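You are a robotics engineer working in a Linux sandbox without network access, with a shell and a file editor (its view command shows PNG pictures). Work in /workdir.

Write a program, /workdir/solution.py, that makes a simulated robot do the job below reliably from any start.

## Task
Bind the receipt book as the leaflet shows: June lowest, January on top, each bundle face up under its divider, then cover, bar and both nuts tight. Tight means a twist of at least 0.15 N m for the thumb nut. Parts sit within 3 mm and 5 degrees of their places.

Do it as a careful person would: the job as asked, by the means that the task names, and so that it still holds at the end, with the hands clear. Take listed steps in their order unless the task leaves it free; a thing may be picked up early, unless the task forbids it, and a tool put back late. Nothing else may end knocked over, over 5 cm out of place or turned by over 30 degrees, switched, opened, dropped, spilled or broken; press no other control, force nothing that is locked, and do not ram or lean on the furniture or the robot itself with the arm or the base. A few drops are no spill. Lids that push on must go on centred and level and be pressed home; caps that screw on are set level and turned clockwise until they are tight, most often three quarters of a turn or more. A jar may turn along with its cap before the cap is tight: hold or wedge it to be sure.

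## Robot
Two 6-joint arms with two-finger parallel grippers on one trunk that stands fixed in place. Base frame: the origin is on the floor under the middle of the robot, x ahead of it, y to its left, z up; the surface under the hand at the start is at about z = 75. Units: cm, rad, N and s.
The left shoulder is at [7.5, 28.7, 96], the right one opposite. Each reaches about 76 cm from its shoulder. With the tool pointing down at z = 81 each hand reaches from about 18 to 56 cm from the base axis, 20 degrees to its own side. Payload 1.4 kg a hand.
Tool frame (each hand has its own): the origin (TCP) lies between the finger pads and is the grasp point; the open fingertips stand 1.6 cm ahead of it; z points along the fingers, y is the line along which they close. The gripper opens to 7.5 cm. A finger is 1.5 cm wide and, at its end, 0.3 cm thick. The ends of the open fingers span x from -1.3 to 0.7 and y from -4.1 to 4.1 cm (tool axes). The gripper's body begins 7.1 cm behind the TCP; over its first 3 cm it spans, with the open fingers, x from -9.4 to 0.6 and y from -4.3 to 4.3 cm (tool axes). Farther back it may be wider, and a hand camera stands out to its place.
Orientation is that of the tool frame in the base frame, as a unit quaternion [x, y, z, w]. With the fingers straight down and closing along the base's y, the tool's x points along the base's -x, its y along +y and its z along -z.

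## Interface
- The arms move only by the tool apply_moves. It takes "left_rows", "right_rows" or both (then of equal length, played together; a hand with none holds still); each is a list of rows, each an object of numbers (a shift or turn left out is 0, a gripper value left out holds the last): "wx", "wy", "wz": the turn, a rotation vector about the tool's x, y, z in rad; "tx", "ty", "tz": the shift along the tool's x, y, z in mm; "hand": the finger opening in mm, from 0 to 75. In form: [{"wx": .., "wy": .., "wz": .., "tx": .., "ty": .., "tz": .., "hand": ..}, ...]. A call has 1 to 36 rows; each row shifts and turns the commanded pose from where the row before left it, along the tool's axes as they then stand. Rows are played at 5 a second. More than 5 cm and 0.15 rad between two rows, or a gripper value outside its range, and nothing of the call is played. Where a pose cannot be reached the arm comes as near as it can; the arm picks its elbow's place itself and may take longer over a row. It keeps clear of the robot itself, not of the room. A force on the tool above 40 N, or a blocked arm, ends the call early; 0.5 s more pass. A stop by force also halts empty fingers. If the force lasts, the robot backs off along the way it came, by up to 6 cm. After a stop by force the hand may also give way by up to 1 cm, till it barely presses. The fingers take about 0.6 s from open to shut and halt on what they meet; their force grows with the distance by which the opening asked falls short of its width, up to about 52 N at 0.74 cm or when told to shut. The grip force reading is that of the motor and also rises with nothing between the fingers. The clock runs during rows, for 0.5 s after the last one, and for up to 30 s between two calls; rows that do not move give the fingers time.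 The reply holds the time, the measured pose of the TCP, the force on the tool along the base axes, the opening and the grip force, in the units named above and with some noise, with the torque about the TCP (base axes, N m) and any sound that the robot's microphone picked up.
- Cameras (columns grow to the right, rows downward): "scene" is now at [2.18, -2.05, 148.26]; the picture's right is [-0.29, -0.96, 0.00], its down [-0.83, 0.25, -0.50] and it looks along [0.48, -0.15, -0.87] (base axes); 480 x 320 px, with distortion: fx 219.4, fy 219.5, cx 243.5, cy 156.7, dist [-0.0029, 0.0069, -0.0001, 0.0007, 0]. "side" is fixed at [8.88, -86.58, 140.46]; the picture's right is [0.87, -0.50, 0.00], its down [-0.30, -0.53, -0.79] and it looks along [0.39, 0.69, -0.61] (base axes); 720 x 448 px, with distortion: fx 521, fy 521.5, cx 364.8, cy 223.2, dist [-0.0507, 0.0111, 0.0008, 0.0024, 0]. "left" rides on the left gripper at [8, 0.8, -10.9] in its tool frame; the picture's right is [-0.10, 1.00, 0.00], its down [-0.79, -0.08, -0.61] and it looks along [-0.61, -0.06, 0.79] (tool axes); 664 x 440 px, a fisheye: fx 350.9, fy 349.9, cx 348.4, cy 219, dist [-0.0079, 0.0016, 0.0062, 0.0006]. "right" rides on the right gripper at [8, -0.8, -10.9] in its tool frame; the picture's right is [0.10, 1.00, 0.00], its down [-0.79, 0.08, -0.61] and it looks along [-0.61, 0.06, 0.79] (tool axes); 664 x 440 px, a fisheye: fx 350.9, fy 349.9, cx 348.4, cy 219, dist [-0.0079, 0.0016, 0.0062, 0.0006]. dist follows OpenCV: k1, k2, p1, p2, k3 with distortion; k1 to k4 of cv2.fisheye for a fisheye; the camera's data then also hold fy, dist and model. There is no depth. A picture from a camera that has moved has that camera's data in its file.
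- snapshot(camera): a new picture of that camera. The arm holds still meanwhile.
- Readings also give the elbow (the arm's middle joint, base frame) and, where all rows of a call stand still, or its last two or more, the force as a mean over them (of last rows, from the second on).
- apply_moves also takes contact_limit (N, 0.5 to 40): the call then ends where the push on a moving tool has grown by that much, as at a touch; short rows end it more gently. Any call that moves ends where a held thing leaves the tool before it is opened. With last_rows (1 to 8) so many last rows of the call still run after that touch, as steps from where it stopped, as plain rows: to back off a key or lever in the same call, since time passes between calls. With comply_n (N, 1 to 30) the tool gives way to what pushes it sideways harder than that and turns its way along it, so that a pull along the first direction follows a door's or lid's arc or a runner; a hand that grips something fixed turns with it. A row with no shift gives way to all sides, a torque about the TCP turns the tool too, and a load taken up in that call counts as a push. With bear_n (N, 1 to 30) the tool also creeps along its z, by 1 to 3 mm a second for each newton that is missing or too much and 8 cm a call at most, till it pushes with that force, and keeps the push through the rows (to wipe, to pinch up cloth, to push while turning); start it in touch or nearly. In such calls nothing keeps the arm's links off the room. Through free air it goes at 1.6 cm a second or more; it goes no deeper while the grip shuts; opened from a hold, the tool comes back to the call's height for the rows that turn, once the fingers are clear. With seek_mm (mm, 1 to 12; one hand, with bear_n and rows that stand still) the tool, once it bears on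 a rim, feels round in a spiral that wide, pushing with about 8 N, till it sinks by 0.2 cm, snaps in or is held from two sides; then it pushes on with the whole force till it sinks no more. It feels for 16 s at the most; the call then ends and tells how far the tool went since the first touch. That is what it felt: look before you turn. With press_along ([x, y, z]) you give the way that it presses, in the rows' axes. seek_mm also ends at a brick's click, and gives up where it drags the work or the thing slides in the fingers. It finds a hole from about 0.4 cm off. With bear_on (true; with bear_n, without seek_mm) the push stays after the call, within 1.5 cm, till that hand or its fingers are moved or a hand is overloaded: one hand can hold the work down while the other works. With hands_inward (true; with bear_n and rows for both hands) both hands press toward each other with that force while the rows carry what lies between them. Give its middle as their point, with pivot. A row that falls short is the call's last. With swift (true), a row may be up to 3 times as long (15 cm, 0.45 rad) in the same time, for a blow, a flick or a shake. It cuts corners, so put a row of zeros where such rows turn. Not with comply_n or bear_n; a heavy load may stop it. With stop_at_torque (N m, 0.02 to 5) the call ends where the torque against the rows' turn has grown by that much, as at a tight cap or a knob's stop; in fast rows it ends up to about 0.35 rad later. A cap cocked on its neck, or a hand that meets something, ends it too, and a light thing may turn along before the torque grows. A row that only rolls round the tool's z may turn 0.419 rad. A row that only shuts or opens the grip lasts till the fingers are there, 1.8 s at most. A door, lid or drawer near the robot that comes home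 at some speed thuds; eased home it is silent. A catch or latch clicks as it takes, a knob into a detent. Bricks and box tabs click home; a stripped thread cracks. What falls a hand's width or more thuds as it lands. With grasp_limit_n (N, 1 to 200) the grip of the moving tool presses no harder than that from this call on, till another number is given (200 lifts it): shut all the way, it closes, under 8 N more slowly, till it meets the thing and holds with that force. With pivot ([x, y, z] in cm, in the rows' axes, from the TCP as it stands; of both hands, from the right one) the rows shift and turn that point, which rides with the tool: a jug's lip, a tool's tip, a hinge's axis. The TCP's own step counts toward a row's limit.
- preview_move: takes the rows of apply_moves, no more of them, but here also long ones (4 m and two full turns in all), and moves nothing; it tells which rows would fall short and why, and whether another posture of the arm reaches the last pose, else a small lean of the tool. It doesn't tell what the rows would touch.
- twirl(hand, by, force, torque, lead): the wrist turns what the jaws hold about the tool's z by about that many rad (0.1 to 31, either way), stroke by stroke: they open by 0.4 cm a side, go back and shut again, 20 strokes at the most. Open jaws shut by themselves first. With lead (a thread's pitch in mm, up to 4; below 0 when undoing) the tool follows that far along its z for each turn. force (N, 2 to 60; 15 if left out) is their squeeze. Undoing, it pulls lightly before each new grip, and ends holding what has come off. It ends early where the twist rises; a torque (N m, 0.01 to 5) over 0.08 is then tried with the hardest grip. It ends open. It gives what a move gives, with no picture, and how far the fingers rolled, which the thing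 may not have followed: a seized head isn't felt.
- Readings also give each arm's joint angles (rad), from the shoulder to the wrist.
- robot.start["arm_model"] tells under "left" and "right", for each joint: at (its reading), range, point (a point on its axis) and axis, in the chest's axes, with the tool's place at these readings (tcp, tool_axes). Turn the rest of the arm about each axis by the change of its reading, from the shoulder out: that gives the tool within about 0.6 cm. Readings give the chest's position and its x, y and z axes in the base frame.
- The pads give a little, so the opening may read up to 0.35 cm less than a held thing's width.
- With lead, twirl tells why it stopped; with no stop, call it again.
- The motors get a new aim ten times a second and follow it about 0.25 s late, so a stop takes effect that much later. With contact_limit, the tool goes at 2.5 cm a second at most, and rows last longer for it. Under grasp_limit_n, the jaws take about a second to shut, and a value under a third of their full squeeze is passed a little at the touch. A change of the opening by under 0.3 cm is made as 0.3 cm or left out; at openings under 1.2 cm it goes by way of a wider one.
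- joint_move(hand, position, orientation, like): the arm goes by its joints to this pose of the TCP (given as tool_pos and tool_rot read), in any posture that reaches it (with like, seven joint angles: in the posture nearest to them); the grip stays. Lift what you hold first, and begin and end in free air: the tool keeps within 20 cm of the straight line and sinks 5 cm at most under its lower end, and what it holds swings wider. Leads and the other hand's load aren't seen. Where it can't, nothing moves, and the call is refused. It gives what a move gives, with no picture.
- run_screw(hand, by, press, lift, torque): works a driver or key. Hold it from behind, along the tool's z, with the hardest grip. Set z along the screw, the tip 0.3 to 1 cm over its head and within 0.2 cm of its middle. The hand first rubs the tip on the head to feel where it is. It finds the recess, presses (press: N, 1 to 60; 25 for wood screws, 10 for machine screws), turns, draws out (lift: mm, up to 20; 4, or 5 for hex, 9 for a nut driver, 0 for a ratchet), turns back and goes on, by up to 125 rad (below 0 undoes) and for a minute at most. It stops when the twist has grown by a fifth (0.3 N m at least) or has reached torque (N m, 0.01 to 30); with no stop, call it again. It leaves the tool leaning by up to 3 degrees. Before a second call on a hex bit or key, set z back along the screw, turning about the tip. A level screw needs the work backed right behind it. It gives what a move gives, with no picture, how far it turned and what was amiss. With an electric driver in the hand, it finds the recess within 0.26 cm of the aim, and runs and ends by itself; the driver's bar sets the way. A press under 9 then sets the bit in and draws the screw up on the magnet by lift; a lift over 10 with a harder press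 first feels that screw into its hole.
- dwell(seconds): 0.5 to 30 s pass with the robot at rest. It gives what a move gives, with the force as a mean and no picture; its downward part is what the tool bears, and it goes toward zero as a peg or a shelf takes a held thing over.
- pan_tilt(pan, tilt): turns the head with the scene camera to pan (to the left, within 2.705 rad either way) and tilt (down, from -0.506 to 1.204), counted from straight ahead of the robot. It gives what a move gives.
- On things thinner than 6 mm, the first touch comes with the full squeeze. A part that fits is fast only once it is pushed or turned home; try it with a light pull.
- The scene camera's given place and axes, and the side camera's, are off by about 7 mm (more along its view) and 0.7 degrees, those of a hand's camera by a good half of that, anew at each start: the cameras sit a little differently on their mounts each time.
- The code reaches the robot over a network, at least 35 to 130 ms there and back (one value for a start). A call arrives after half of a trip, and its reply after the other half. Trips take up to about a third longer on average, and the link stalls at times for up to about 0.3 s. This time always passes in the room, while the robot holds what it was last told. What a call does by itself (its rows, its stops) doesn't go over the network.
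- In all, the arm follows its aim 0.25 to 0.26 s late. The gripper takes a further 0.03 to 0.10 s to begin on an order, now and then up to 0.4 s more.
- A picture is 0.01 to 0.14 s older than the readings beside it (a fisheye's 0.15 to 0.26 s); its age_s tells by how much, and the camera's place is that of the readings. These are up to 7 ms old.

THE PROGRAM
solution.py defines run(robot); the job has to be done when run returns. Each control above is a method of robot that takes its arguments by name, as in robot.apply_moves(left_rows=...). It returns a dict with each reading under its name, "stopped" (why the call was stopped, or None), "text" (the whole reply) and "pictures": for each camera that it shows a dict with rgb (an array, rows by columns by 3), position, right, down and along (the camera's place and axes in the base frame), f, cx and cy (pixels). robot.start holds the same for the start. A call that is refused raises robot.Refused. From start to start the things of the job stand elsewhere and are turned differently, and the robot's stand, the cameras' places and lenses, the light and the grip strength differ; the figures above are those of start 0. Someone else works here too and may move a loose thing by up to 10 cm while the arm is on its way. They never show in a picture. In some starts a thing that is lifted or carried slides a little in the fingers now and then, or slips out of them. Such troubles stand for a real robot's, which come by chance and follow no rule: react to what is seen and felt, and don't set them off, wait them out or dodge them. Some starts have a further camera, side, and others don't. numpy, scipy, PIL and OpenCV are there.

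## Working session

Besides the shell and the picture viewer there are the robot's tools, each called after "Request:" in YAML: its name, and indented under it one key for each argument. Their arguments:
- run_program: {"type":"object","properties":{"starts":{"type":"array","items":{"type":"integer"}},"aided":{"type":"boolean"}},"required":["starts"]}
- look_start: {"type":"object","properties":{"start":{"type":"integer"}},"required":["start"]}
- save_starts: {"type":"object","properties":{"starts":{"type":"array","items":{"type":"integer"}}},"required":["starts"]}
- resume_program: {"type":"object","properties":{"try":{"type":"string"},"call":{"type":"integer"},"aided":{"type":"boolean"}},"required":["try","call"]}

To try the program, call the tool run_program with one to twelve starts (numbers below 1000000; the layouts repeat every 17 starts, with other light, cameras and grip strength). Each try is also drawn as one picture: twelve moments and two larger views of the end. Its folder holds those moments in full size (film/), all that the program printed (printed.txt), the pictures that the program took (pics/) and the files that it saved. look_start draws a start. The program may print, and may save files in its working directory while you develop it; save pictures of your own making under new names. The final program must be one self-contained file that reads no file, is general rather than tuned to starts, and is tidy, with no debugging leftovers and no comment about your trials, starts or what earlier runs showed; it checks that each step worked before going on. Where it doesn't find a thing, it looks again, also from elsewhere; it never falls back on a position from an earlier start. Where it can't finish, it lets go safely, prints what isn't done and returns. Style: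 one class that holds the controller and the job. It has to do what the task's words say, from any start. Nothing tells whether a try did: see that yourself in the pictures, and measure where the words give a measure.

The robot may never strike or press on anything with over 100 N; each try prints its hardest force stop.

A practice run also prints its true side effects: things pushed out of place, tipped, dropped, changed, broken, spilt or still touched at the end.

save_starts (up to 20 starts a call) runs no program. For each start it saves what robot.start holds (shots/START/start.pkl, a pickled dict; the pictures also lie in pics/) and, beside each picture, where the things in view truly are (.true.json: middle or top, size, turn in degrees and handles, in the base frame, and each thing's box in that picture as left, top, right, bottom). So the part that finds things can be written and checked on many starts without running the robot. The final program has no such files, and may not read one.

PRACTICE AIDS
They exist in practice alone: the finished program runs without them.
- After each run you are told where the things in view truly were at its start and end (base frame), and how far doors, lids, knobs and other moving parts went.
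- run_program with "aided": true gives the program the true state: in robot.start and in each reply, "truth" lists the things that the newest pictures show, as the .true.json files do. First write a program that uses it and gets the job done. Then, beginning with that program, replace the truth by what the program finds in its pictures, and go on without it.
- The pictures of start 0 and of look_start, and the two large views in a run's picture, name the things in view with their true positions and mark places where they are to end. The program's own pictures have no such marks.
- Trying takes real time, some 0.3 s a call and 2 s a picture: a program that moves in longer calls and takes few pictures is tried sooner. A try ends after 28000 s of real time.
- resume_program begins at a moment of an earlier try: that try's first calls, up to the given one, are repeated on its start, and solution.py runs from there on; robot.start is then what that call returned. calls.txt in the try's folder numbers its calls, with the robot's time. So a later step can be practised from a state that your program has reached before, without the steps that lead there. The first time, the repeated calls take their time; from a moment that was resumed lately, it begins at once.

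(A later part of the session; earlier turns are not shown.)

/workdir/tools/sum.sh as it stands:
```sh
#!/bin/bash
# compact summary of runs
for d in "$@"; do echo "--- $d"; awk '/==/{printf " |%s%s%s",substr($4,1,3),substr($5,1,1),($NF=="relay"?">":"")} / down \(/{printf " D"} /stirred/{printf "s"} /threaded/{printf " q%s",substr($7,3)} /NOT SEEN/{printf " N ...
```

Request:
run_program:
  starts: [1,2,8,24]
  aided: true

```text
start 1: the program ran to its end; ended at 1571 s after 1373 calls; force stops 0; side effects: none; picture: runs/014_start1/film.png
truly, at the start (base frame, cm): posted back board middle [50.5, -17.0, 79.7], turned -90.0 degrees; purple receipt bundle middle [37.7, 3.6, 77.1], turned -91.0 degrees; purple divider middle [54.6, -38.3, 76.8], turned -90.0 degrees; blue receipt bundle middle [53.9, -5.1, 77.1], turned -91.0 degrees; blue divider middle [38.2, -29.9, 76.8], turned -90.0 degrees; green receipt bundle middle [37.8, 12.0, 77.1], turned -91.0 degrees; green divider middle [54.6, -46.7, 76.8], turned -90.0 degrees; yellow receipt bundle middle [54.2, 11.7, 77.1], turned -91.0 degrees; yellow divider middle [38.2, -46.7, 76.8], turned -90.0 degrees; orange receipt bundle middle [37.5, -4.8, 77.1], turned -91.0 degrees; orange divider middle [54.6, -29.9, 76.8], turned -90.0 degrees; pink receipt bundle middle [54.1, 3.3, 77.1], turned -91.0 degrees; pink divider middle [38.2, -38.3, 76.8], turned -90.0 degrees; book cover middle [55.2, -55.1, 76.9], turned -90.0 degrees; press bar middle [38.8, -55.1, 76.9], turned -90.0 degrees; thumb nut middle [41.2, 20.3, 76.6], turned -91.0 degrees
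truly, at the end (base frame, cm): posted back board middle [57.9, -14.4, 79.7], turned -81.0 degrees; purple receipt bundle middle [58.3, -14.3, 76.2], turned -81.0 degrees; purple divider middle [57.8, -14.4, 76.8], turned -81.0 degrees; blue receipt bundle middle [58.3, -14.4, 77.3], turned -81.0 degrees; blue divider middle [57.8, -14.4, 77.9], turned -81.0 degrees; green receipt bundle middle [58.4, -14.3, 78.4], turned -81.0 degrees; green divider middle [57.8, -14.4, 79.0], turned -81.0 degrees; yellow receipt bundle middle [58.4, -14.3, 79.5], turned -81.0 degrees; yellow divider middle [57.8, -14.4, 80.1], turned -82.0 degrees; orange receipt bundle middle [58.4, -14.3, 80.6], turned -81.0 degrees; orange divider middle [57.7, -14.4, 81.2], turned -81.0 degrees; pink receipt bundle middle [58.3, -14.4, 81.7], turned -80.0 degrees; pink divider middle [57.7, -14.4, 82.3], turned -80.0 degrees; book cover middle [58.3, -14.3, 82.6], turned -80.0 degrees; press bar middle [58.0, -12.6, 83.0], turned -80.0 degrees; thumb nut middle [62.0, -11.9, 84.3], turned 162.0 degrees
Stopped: the far nut could not be put in place. Not done: far nut, near nut.

start 2: the program ran to its end; ended at 1150 s after 887 calls; force stops 0; side effects: none; picture: runs/014_start2/film.png
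truly, at the start (base frame, cm): posted back board middle [40.5, -7.0, 79.7], turned -90.0 degrees; purple receipt bundle middle [28.0, 13.9, 77.1], turned -90.0 degrees; purple divider middle [44.6, -28.3, 76.8], turned -90.0 degrees; blue receipt bundle middle [44.4, 5.4, 77.1], turned -90.0 degrees; blue divider middle [28.2, -19.9, 76.8], turned -90.0 degrees; green receipt bundle middle [28.0, 22.3, 77.1], turned -90.0 degrees; green divider middle [44.6, -36.7, 76.8], turned -90.0 degrees; yellow receipt bundle middle [44.4, 22.2, 77.1], turned -90.0 degrees; yellow divider middle [28.2, -36.7, 76.8], turned -90.0 degrees; orange receipt bundle middle [28.0, 5.5, 77.1], turned -90.0 degrees; orange divider middle [44.6, -19.9, 76.8], turned -90.0 degrees; pink receipt bundle middle [44.4, 13.8, 77.1], turned -90.0 degrees; pink divider middle [28.2, -28.3, 76.8], turned -90.0 degrees; book cover middle [45.2, -45.1, 76.9], turned -90.0 degrees; press bar middle [28.8, -45.1, 76.9], turned -90.0 degrees; thumb nut middle [31.3, 30.7, 76.6], turned -90.0 degrees
truly, at the end (base frame, cm): posted back board middle [40.5, -6.9, 79.7], turned -90.0 degrees; purple receipt bundle middle [41.0, -6.8, 76.2], turned -90.0 degrees; purple divider middle [40.4, -7.0, 76.8], turned -90.0 degrees; blue receipt bundle middle [41.0, -6.9, 77.3], turned -90.0 degrees; blue divider middle [40.4, -6.9, 77.9], turned -90.0 degrees; green receipt bundle middle [41.0, -6.9, 78.4], turned -90.0 degrees; green divider middle [40.4, -6.9, 79.0], turned -89.0 degrees; yellow receipt bundle middle [41.0, -6.9, 79.5], turned -90.0 degrees; yellow divider middle [40.3, -6.9, 80.1], turned -90.0 degrees; orange receipt bundle middle [41.0, -6.9, 80.6], turned -90.0 degrees; orange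 divider middle [40.3, -6.9, 81.2], turned -90.0 degrees; pink receipt bundle middle [41.0, -6.8, 81.7], turned -90.0 degrees; pink divider middle [40.3, -6.8, 82.3], turned -90.0 degrees; book cover middle [40.9, -6.8, 82.6], turned -90.0 degrees; press bar middle [40.9, -5.0, 83.0], turned -90.0 degrees; thumb nut middle [45.0, -5.1, 84.0], turned 8.0 degrees
Stopped: the far nut could not be put in place. Not done: far nut, near nut.

start 8: the program ran to its end; ended at 1058 s after 802 calls; force stops 0; side effects: none; picture: runs/014_start8/film.png
truly, at the start (base frame, cm): posted back board middle [40.5, 3.0, 79.7], turned -90.0 degrees; purple receipt bundle middle [28.2, 25.7, 77.1], turned -95.0 degrees; purple divider middle [44.6, -18.3, 76.8], turned -90.0 degrees; blue receipt bundle middle [43.8, 15.9, 77.1], turned -95.0 degrees; blue divider middle [28.2, -9.9, 76.8], turned -90.0 degrees; green receipt bundle middle [28.9, 34.1, 77.1], turned -95.0 degrees; green divider middle [44.6, -26.7, 76.8], turned -90.0 degrees; yellow receipt bundle middle [45.3, 32.6, 77.1], turned -95.0 degrees; yellow divider middle [28.2, -26.7, 76.8], turned -90.0 degrees; orange receipt bundle middle [27.4, 17.3, 77.1], turned -95.0 degrees; orange divider middle [44.6, -9.9, 76.8], turned -90.0 degrees; pink receipt bundle middle [44.5, 24.2, 77.1], turned -95.0 degrees; pink divider middle [28.2, -18.3, 76.8], turned -90.0 degrees; book cover middle [45.2, -35.1, 76.9], turned -90.0 degrees; press bar middle [28.8, -35.1, 76.9], turned -90.0 degrees; thumb nut middle [32.9, 42.2, 76.6], turned -95.0 degrees
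truly, at the end (base frame, cm): posted back board middle [40.5, 3.0, 79.7], turned -90.0 degrees; purple receipt bundle middle [40.9, 3.1, 76.2], turned -90.0 degrees; purple divider middle [40.4, 3.0, 76.8], turned -89.0 degrees; blue receipt bundle middle [41.0, 3.0, 77.3], turned -90.0 degrees; blue divider middle [40.5, 3.1, 77.9], turned -90.0 degrees; green receipt bundle middle [41.1, 3.0, 78.4], turned -90.0 degrees; green divider middle [40.4, 3.0, 79.0], turned -89.0 degrees; yellow receipt bundle middle [41.1, 3.0, 79.5], turned -90.0 degrees; yellow divider middle [40.4, 3.0, 80.1], turned -90.0 degrees; orange receipt bundle middle [41.1, 3.0, 80.6], turned -89.0 degrees; orange divider middle [40.5, 3.1, 81.2], turned -90.0 degrees; pink receipt bundle middle [41.1, 3.0, 81.7], turned -89.0 degrees; pink divider middle [40.5, 3.0, 82.3], turned -89.0 degrees; book cover middle [41.0, 3.0, 82.6], turned -89.0 degrees; press bar middle [28.8, -9.8, 76.9], turned -90.0 degrees; thumb nut middle [32.9, 42.2, 76.6], turned -95.0 degrees
Stopped: the bar could not be put in place. Not done: bar, far nut, near nut.

start 24: the program ran to its end; ended at 1142 s after 877 calls; force stops 0; side effects: none; picture: runs/014_start24/film.png
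truly, at the start (base frame, cm): posted back board middle [35.5, -2.0, 79.7], turned -90.0 degrees; purple receipt bundle middle [23.6, 18.7, 77.1], turned -90.0 degrees; purple divider middle [39.6, -23.3, 76.8], turned -90.0 degrees; blue receipt bundle middle [39.9, 10.2, 77.1], turned -90.0 degrees; blue divider middle [23.2, -14.9, 76.8], turned -90.0 degrees; green receipt bundle middle [23.6, 27.1, 77.1], turned -90.0 degrees; green divider middle [39.6, -31.7, 76.8], turned -90.0 degrees; yellow receipt bundle middle [40.0, 27.0, 77.1], turned -90.0 degrees; yellow divider middle [23.2, -31.7, 76.8], turned -90.0 degrees; orange receipt bundle middle [23.5, 10.3, 77.1], turned -90.0 degrees; orange divider middle [39.6, -14.9, 76.8], turned -90.0 degrees; pink receipt bundle middle [40.0, 18.6, 77.1], turned -90.0 degrees; pink divider middle [23.2, -23.3, 76.8], turned -90.0 degrees; book cover middle [40.2, -40.1, 76.9], turned -90.0 degrees; press bar middle [23.8, -40.1, 76.9], turned -90.0 degrees; thumb nut middle [26.9, 35.5, 76.6], turned -90.0 degrees
truly, at the end (base frame, cm): posted back board middle [35.5, -1.5, 79.7], turned -87.0 degrees; purple receipt bundle middle [36.1, -1.4, 76.2], turned -87.0 degrees; purple divider middle [35.5, -1.5, 76.8], turned -87.0 degrees; blue receipt bundle middle [36.1, -1.4, 77.3], turned -87.0 degrees; blue divider middle [35.4, -1.5, 77.8], turned -87.0 degrees; green receipt bundle middle [36.1, -1.4, 78.4], turned -87.0 degrees; green divider middle [35.5, -1.5, 78.9], turned -87.0 degrees; yellow receipt bundle middle [36.1, -1.5, 79.4], turned -87.0 degrees; yellow divider middle [35.4, -1.4, 80.0], turned -87.0 degrees; orange receipt bundle middle [36.1, -1.5, 80.5], turned -87.0 degrees; orange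 divider middle [35.4, -1.4, 81.1], turned -87.0 degrees; pink receipt bundle middle [36.1, -1.4, 81.6], turned -87.0 degrees; pink divider middle [35.4, -1.5, 82.2], turned -87.0 degrees; book cover middle [36.1, -1.4, 82.4], turned -87.0 degrees; press bar middle [36.0, 0.4, 82.8], turned -87.0 degrees; thumb nut middle [40.0, 0.5, 83.8], turned -103.0 degrees
Stopped: the near nut was not found. Not done: near nut.
```

```bash
cd /workdir/runs && ../tools/sum.sh 014_*
```

```text
--- 014_start1
 |Junb D q75 |Jund D q75 |Mayb Dss Dss D q75 |Mayd Ds q75 |Aprb D q79 |Aprd D q78 |Marb> |Marb Ds q75 |Mard D q85 |Febb D q80 |Febd D q88 |Janb> <[470 SLIP> se |Janb> |Janb D q80 |Jand D q83 |covr D q79 se |barr D q65 se |farn> |farn Dtttt <[748 fingers missed the far nut>tttttttttttttttttttttttt <[1042 far nut does not get tight>tttttttttttttttttttttttt <[1335 far nut does not get tight> <[1347 fingers missed the far nut> <[1357 fingers missed the far nut> <[1369 fingers missed the far nut> END1571]
--- 014_start2
 |Junb D q90 |Jund D q75 |Mayb D q75 |Mayd D q72 |Aprb D q75 |Aprd D q81 |Marb D q84 |Mard D q77 |Febb D q79 |Febd D q72 |Janb D q75 |Jand D q61 se |covr D q66 se |barr D q70 se |farn> |farn IF se |farn> |farn IF se |farn IF se |farn <[755 SLIP> se |farn Dt <[807 far nut is not to be seen on its post>t <[824 far nut is not to be seen on its post>t <[841 far nut is not to be seen on its post>t <[858 far nut is not to be seen on its post>tt <[884 far nut is not to be seen on its post> END1150]
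--- 014_start24
 |Junb D q79 |Jund D q66 |Mayb D q70 |Mayd D q82 |Aprb D q75 |Aprd D q67 |Marb D q83 |Mard D q72 |Febb D q75 |Febd D q83 |Janb D q82 |Jand D q75 |covr D q64 se |barr D q62 se |farn Dss Dttttttttttttttttt!t!t END1142]
--- 014_start8
 |Junb D q71 |Jund D <[127 June divider does not sit right in the finger> |Jund D q82 |Mayb D q67 |Mayd D q69 |Aprb Dss Dss D q71 |Aprd D q72 |Marb D q67 |Mard D q75 |Febb D q70 |Febd Ds q75 |Janb D q75 |Jand D q68 se |covr D q66 se |barr> |barl <[688 fingers missed the bar> se |barl <[710 fingers missed the bar> se |barr <[730 fingers missed the bar> se |barl <[750 fingers missed the bar> se |barr <[774 fingers missed the bar> se |barl <[798 fingers missed the bar> END1058]
```

```bash
cd /workdir/runs && grep -A400 "== far nut" 014_start24/log.txt | sed -e 's/, /,/g; s/  */ /g; s/deg//; s/^\[\([0-9]*\) [0-9]*\]/\1/' | cut -c1-170 > /tmp/n.txt; sed -n '1,19p' /tmp/n.txt; grep turned /tmp/n.txt | sed -n '2,16p' | cut -c1-150; tail -15 /tmp/n.txt
```

```text
568 == far nut left lean 12 
571 book left top q 0.86 w 0.50 posts q 0.72 w 0.69 top-in-book 0.4,1.1,70.9mm -0.1,0.2,0.4 | 362.6,-21.0,757.4mm 0.0,-0.0,0.2deg
574 inspect True 3.6,-0.2,-5.8mm 0.0,0.0,-0.0
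581 shut 2.35 16.1
585 held 4.8,-0.5,1.1mm 0.0,0.0,0.0 gap 2.35 q 0.77 w 0.62
585 tip q 0.81 0.1,-0.6,0.0mm 0.0,0.0,-0.0
591 hover (0.00 0.00) -0.4,-0.1,3.3mm 0.2,0.1,-0.3 F [ 0.1 0.1 -0.3] true -2.5,-0.0,5.0mm 0.0,0.0,-16.0deg
592 down (0.00 0.00) -0.1,-0.2,-2.1mm -0.0,-0.1,-0.1 F [ 0.1 -0.1 5.6] 
594 held 2.6,-0.4,3.2mm -0.0,-0.0,-0.0 gap 2.35 q 0.78 w 0.50
595 stirred (0.00 0.00) -2.4,-0.1,0.1mm -0.3,-0.1,-0.5 F [-0.9 1.7 2.4] 
596 stirred (0.00 0.00) -1.0,1.1,0.0mm -0.2,0.2,-0.4 F [0.9 0.3 4.9] 
599 held 2.6,-0.6,3.2mm -0.0,-0.1,-0.0 gap 2.35 q 0.78 w 0.50
605 hover (0.09 0.00) 0.7,0.0,3.6mm 0.1,-0.1,-0.1 F [-0.5 -1.2 0.3] true -0.5,-0.0,3.0mm 0.0,0.0,-16.0deg
606 down (0.09 0.00) 0.7,0.8,-8.6mm -0.0,0.1,-0.3 F [0.7 0.1 2.3] 
610 nut seen [0.04 0.12 0.2 ] across 0.06 q 0.97
612 shut 2.38 27.4
613 pressed -0.7,0.6,-2.4mm -0.0,-0.1,88.6 [ 0.8 -1.1 8.2] [ 0.19 0.16 -0.02] 2.38 
615 turned -0.4,-0.4,-2.5mm 0.2,-0.6,-36.3 [-1. 1.3 6. ] [-0.01 0.07 -0.04] 2.38 [([36.0,-0.1,83.0],-89.0,0),([40.0,-0.1,84.2],130.0,0)]
619 nut seen [-0.12 -0.11 0.1 ] across -0.13 q 0.93
627 turned -1.5,2.0,-3.7mm 0.3,-0.2,-36.8 [-1.9 1.5 5.1] [-0.04 0.01 0.01] 2.38 [([36.0,-0.1,83.0],-89.0,0),([40.0,-0.1,84.2],2.0,0)]
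639 turned -1.6,2.7,-3.5mm 0.3,-0.1,-36.5 [0.2 1.1 6. ] [-0.03 -0.01 0.03] 2.4 [([36.0,0.0,83.0],-88.0,0),([40.0,0.1,84.2],-123.0,0)]
651 turned -1.5,2.7,-1.9mm 0.6,-0.0,-36.4 [-0.1 0.3 4.6] [-0.03 0.08 -0.02] 2.38 [([35.9,0.1,83.0],-88.0,0),([39.9,0.2,84.2],110.0,0)]
663 turned -1.9,2.2,-2.1mm 0.5,0.1,-36.4 [-1.4 1.4 7.8] [-0.02 -0.04 0.01] 2.35 [([36.0,0.1,83.0],-88.0,0),([39.9,0.2,84.1],-8.0,0)]
675 turned -1.9,2.7,-3.7mm 0.4,-0.0,-36.6 [-0.9 3.3 5.4] [-0.12 0.13 0.04] 2.42 [([36.0,0.1,83.0],-88.0,0),([40.0,0.2,84.1],-134.0,0)]
687 turned -2.0,3.4,-2.8mm 0.4,-0.2,-36.5 [-2.3 4. 4.9] [-0.2 0.15 0. ] 2.33 [([35.9,0.2,83.0],-87.0,0),([39.9,0.4,84.1],102.0,0)]
699 turned -1.5,2.3,-3.0mm 0.6,0.0,-36.4 [-1.7 2.3 5.3] [-0.04 0.01 0.02] 2.4 [([35.9,0.2,83.0],-87.0,0),([39.9,0.4,84.0],-23.0,0)]
711 turned -1.9,3.6,-3.6mm 0.5,0.1,-36.1 [0.8 0.2 5.9] [-0.1 0.03 -0.01] 2.33 [([35.8,0.3,83.0],-86.0,0),([39.8,0.5,84.0],-149.0,0)]
723 turned -2.0,3.1,-2.5mm 0.3,-0.1,-36.1 [-1.3 2.3 5.1] [-0.03 -0.04 0.01] 2.4 [([35.8,0.3,83.0],-87.0,0),([39.8,0.6,84.0],87.0,0)]
735 turned -1.2,2.0,-1.8mm 0.2,-0.1,-36.1 [-0.2 1.4 6.3] [-0.04 0.23 -0.01] 2.33 [([35.9,0.4,83.0],-86.0,0),([39.8,0.6,84.0],-39.0,0)]
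747 turned -1.4,2.0,-2.8mm 0.2,-0.4,-35.8 [-2.3 3.1 5.6] [-0.11 0. 0.06] 2.4 [([35.9,0.4,83.0],-87.0,0),([39.9,0.5,83.9],-163.0,0)]
759 turned -0.7,1.6,-3.4mm 0.1,-0.1,-36.1 [-2.5 2.9 4.6] [-0.1 -0.09 0.03] 2.35 [([35.9,0.4,82.9],-87.0,0),([39.9,0.5,83.9],70.0,0)]
771 turned -0.2,0.9,-1.5mm 0.5,-0.8,-36.1 [-1.8 1.6 8.2] [-0.03 0.04 0.05] 2.4 [([35.9,0.4,82.9],-87.0,0),([39.9,0.5,83.9],-52.0,0)]
783 turned -1.0,2.1,-2.6mm 0.6,-0.3,-36.1 [-1.3 2.1 7.4] [-0.05 0.05 0.08] 2.38 [([35.9,0.5,82.9],-87.0,1),([39.9,0.6,83.9],-178.0,0)]
795 turned -1.3,2.2,-1.8mm 0.5,-0.2,-36.4 [ 1.8 -0.3 7.5] [0.04 0.2 0.07] 2.33 [([35.9,0.4,82.9],-87.0,1),([39.9,0.5,83.8],66.0,0)]
807 turned -1.8,2.3,-2.4mm 0.4,-0.1,-36.0 [-0.6 1.7 7.4] [-0.05 0.07 0.04] 2.4 [([36.0,0.4,82.8],-87.0,1),([39.9,0.5,83.8],-57.0,0)]
811 nut seen [ 0. 0.18 -0.05] across 0.02 q 0.90
814 nut seen [ 0.05 0.02 -0.05] across -0.02 q 0.89
816 shut 2.35 28.5
817 pressed 0.1,-0.5,-0.9mm -0.3,-0.3,89.0 [-0.8 -1.5 9.7] [ 0.01 -0.1 0.03] 2.33 
818 ! apply_moves stopped in row 13 (left hand): the torque grew by the amount asked; the commanded pose is now the measured one [('stopped in row 13 (left hand)','the to
819 turned -1.7,0.8,-0.5mm -0.1,-0.3,43.5 [-0.5 -0.1 -0.6] [-0.05 0. -0.04] 2.35 [([36.0,0.4,82.8],-87.0,1),([39.9,0.5,83.8],-102.0,0)]
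823 nut seen [ 0.04 0.16 -0.06] across 0.16 q 0.85
826 nut seen [-0.01 0.03 -0.08] across 0.02 q 0.83
828 shut 2.33 60.1
829 pressed -1.0,-0.5,-0.1mm -0.2,-0.6,16.8 [-0.6 1. 14.2] [ 0.14 -0.03 -0.03] 2.33 
830 ! apply_moves stopped in row 11 (left hand): the torque grew by the amount asked; the commanded pose is now the measured one [('stopped in row 11 (left hand)','the to
831 turned 0.2,1.7,0.4mm -0.1,-1.2,10.3 [-1.8 0. 2.6] [ 0.02 -0.1 -0.05] 2.28 [([36.0,0.4,82.8],-87.0,1),([40.0,0.5,83.8],-103.0,0)]
835 nut seen [-0.01 0.02 -0.07] across 0.01 q 0.85
877 END
```

```bash
cd /workdir/runs && f(){ sed -e 's/, /,/g; s/  */ /g; s/deg//; s/^\[\([0-9]*\) [0-9]*\]/\1/' | cut -c1-150; }; grep -A40 "== far nut right" 014_start1/log.txt | f | grep -v "shut 2\|pressed" | sed -n '1,24p'; echo; grep -A14 "searched bar" 014_start8/log.txt | f | head -14; echo;  grep -A45 "searched far" 014_start2/log.txt | f | head -24
```

```text
664 == far nut right lean 12 
668 inspect True 0.9,3.5,0.0mm 0.0,0.0,0.0
679 held 2.3,0.8,1.8mm -0.0,-0.0,0.0 gap 2.44 q 0.92 w 0.83
679 tip q 1.00 0.6,0.5,0.0mm -0.0,0.0,0.0
693 hover (0.00 0.00) 2.3,0.2,6.5mm 0.1,-0.7,0.9 F [ 1.2 0.7 -0.2] true 0.5,-1.0,6.0mm 0.0,0.0,-71.0deg
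694 down (0.00 0.00) 0.4,1.5,-5.4mm 0.3,-0.4,0.9 F [-1.1 -0.1 -1.3] 
698 nut seen [0.03 0.19 0.11] across -0.03 q 0.90
703 turned 2.6,-1.2,4.5mm 0.5,-1.6,-68.1 [-2. -1.2 3.4] [-0.07 0.08 0.04] 2.31 [([51.2,-15.1,83.0],-91.0,0),([55.2,-15.1,84.2],58.0,0)]
707 nut seen [0.28 0.18 0.12] across 0.33 q 0.94
710 nut seen [-0.11 -0.02 0.13] across 0.11 q 0.92
715 turned 3.4,-5.0,4.1mm 0.2,-2.0,-68.0 [2.5 0.4 2.8] [-0.13 0.13 -0.01] 2.31 [([51.3,-15.1,83.0],-92.0,0),([55.3,-15.1,84.2],-84.0,0)]
719 nut seen [0.32 0.08 0.13] across 0.29 q 0.95
722 nut seen [-0.03 -0.19 0.1 ] across 0.04 q 0.97
727 turned 4.1,-6.1,6.6mm 0.1,-2.2,-68.4 [-4.5 -1.5 1.4] [ 0.04 -0.05 0.07] 2.31 [([51.5,-14.9,83.0],-93.0,0),([55.5,-15.1,84.2],133.0,0)]
731 nut seen [0.35 0.04 0.12] across 0.30 q 0.81
734 nut seen [ 0.02 -0.33 0.09] across -0.01 q 0.95
739 turned 4.1,-7.9,6.1mm -0.5,-2.3,-68.3 [-4.9 -2.8 3.3] [ 0.12 -0.15 0.08] 2.31 [([51.7,-14.9,83.0],-93.0,0),([55.7,-15.0,84.1],-8.0,0)]
743 nut seen [0.4 0.02 0.11] across 0.32 q 0.94
746 nut seen [ 0.32 -0.22 0.14] across -0.30 q 0.89
748 shut 0.0 42.9
748 TROUBLE the fingers missed the far nut
751 ! apply_moves None [('right hand out of reach,approached as far as the arm can',"row 1 (row 1: the arm can't take that pose from this posture; sho
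757 nut seen [ 0.91 -0.51 0.11] across -0.73 q 0.88
762 turned -5.4,-1.5,-0.3mm -0.3,0.4,5.3 [ 0.4 -1.4 4.7] [ 0.06 -0.03 -0.02] 2.25 [([53.0,-14.3,83.0],-100.0,0),([57.0,-15.0,84.1],-9.0,0)]

653 searched bar 288.6,-348.9,768.9mm 3.5,-1.3,0.3
653 == bar right lean 8 relay
656 inspect True 1.5,0.7,2.1mm -3.5,1.3,-0.2
663 shut 1.75 16.0
667 held 1.3,0.3,2.9mm -0.1,-0.9,0.1 gap 1.75 q 0.89 w 0.67
674 == bar left lean 8 
678 book left top q 0.86 w 0.58 posts q 0.62 w 0.50 top-in-book 1.6,0.6,69.9mm 0.2,-0.4,-0.1 | 406.1,32.9,757.5mm 0.0,-0.0,1.8deg
681 inspect True -1.0,0.1,0.0mm 0.0,0.0,0.2
688 shut 3.39 17.8
688 TROUBLE the fingers missed the bar
696 searched bar 288.4,-94.2,765.0mm 0.0,-2.7,-0.1
696 == bar left lean 4 
700 book left top q 0.86 w 0.58 posts q 0.73 w 0.65 top-in-book 1.6,0.7,69.6mm 0.5,-0.2,-0.0 | 405.9,32.8,757.5mm 0.0,-0.0,1.9deg
703 inspect True 0.2,-0.8,3.4mm -0.0,2.7,0.1

598 searched far nut 315.4,311.9,770.5mm -0.0,-0.1,-0.0
598 == far nut left lean 16 relay
601 inspect True 0.3,-0.0,3.5mm 0.0,0.0,-0.0
608 shut 2.44 13.0
610 ! apply_moves None [('left hand out of reach,approached as far as the arm can','row 20 (row 20: the arm would meet the other arm; short by 0.7 cm 
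612 held 5.2,0.1,0.7mm 0.0,-0.1,0.0 gap 2.44 q 0.80 w 0.62
613 ! apply_moves None [('left hand out of reach,approached as far as the arm can','row 2 (row 2: the arm would meet the other arm; short by 0.5 cm an
614 ! apply_moves None [('left hand out of reach,approached as far as the arm can','row 1 (row 1: the arm would meet the other arm; short by 0.4 cm an
615 ! apply_moves None [('left hand out of reach,approached as far as the arm can','row 1 (row 1: the arm would meet the other arm; short by 0.4 cm an
616 ! apply_moves None [('left hand out of reach,approached as far as the arm can','row 1 (row 1: the arm would meet the other arm; short by 0.4 cm an
617 ! apply_moves None [('left hand out of reach,approached as far as the arm can','row 1 (row 1: the arm would meet the other arm; short by 0.3 cm an
618 ! apply_moves None [('left hand out of reach,approached as far as the arm can','row 1 (row 1: the arm would meet the other arm; short by 0.3 cm an
619 ! apply_moves None [('left hand out of reach,approached as far as the arm can','row 1 (row 1: the arm would meet the other arm; short by 0.4 cm an
620 ! apply_moves None [('left hand out of reach,approached as far as the arm can','row 1 (row 1: the arm would meet the other arm; short by 0.3 cm an
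621 ! apply_moves None [('left hand out of reach,approached as far as the arm can','row 1 (row 1: the arm would meet the other arm; short by 0.4 cm an
622 ! apply_moves None [('left hand out of reach,approached as far as the arm can','row 1 (row 1: the arm would meet the other arm; short by 0.4 cm an
623 ! apply_moves None [('left hand out of reach,approached as far as the arm can','row 1 (row 1: the arm would meet the other arm; short by 0.4 cm an
624 ! apply_moves None [('left hand out of reach,approached as far as the arm can','row 1 (row 1: the arm would meet the other arm; short by 0.4 cm an
625 ! apply_moves None [('left hand out of reach,approached as far as the arm can','row 1 (row 1: the arm would meet the other arm; short by 0.3 cm an
627 == far nut right lean 12 
634 inspect False 0.0,0.0,0.0mm 0.0,0.0,-0.0
675 searched far nut 497.1,351.6,771.2mm 0.0,-0.1,-0.0
675 == far nut left lean 16 relay
679 inspect True -1.3,-0.7,2.8mm 0.0,0.0,-0.0
```

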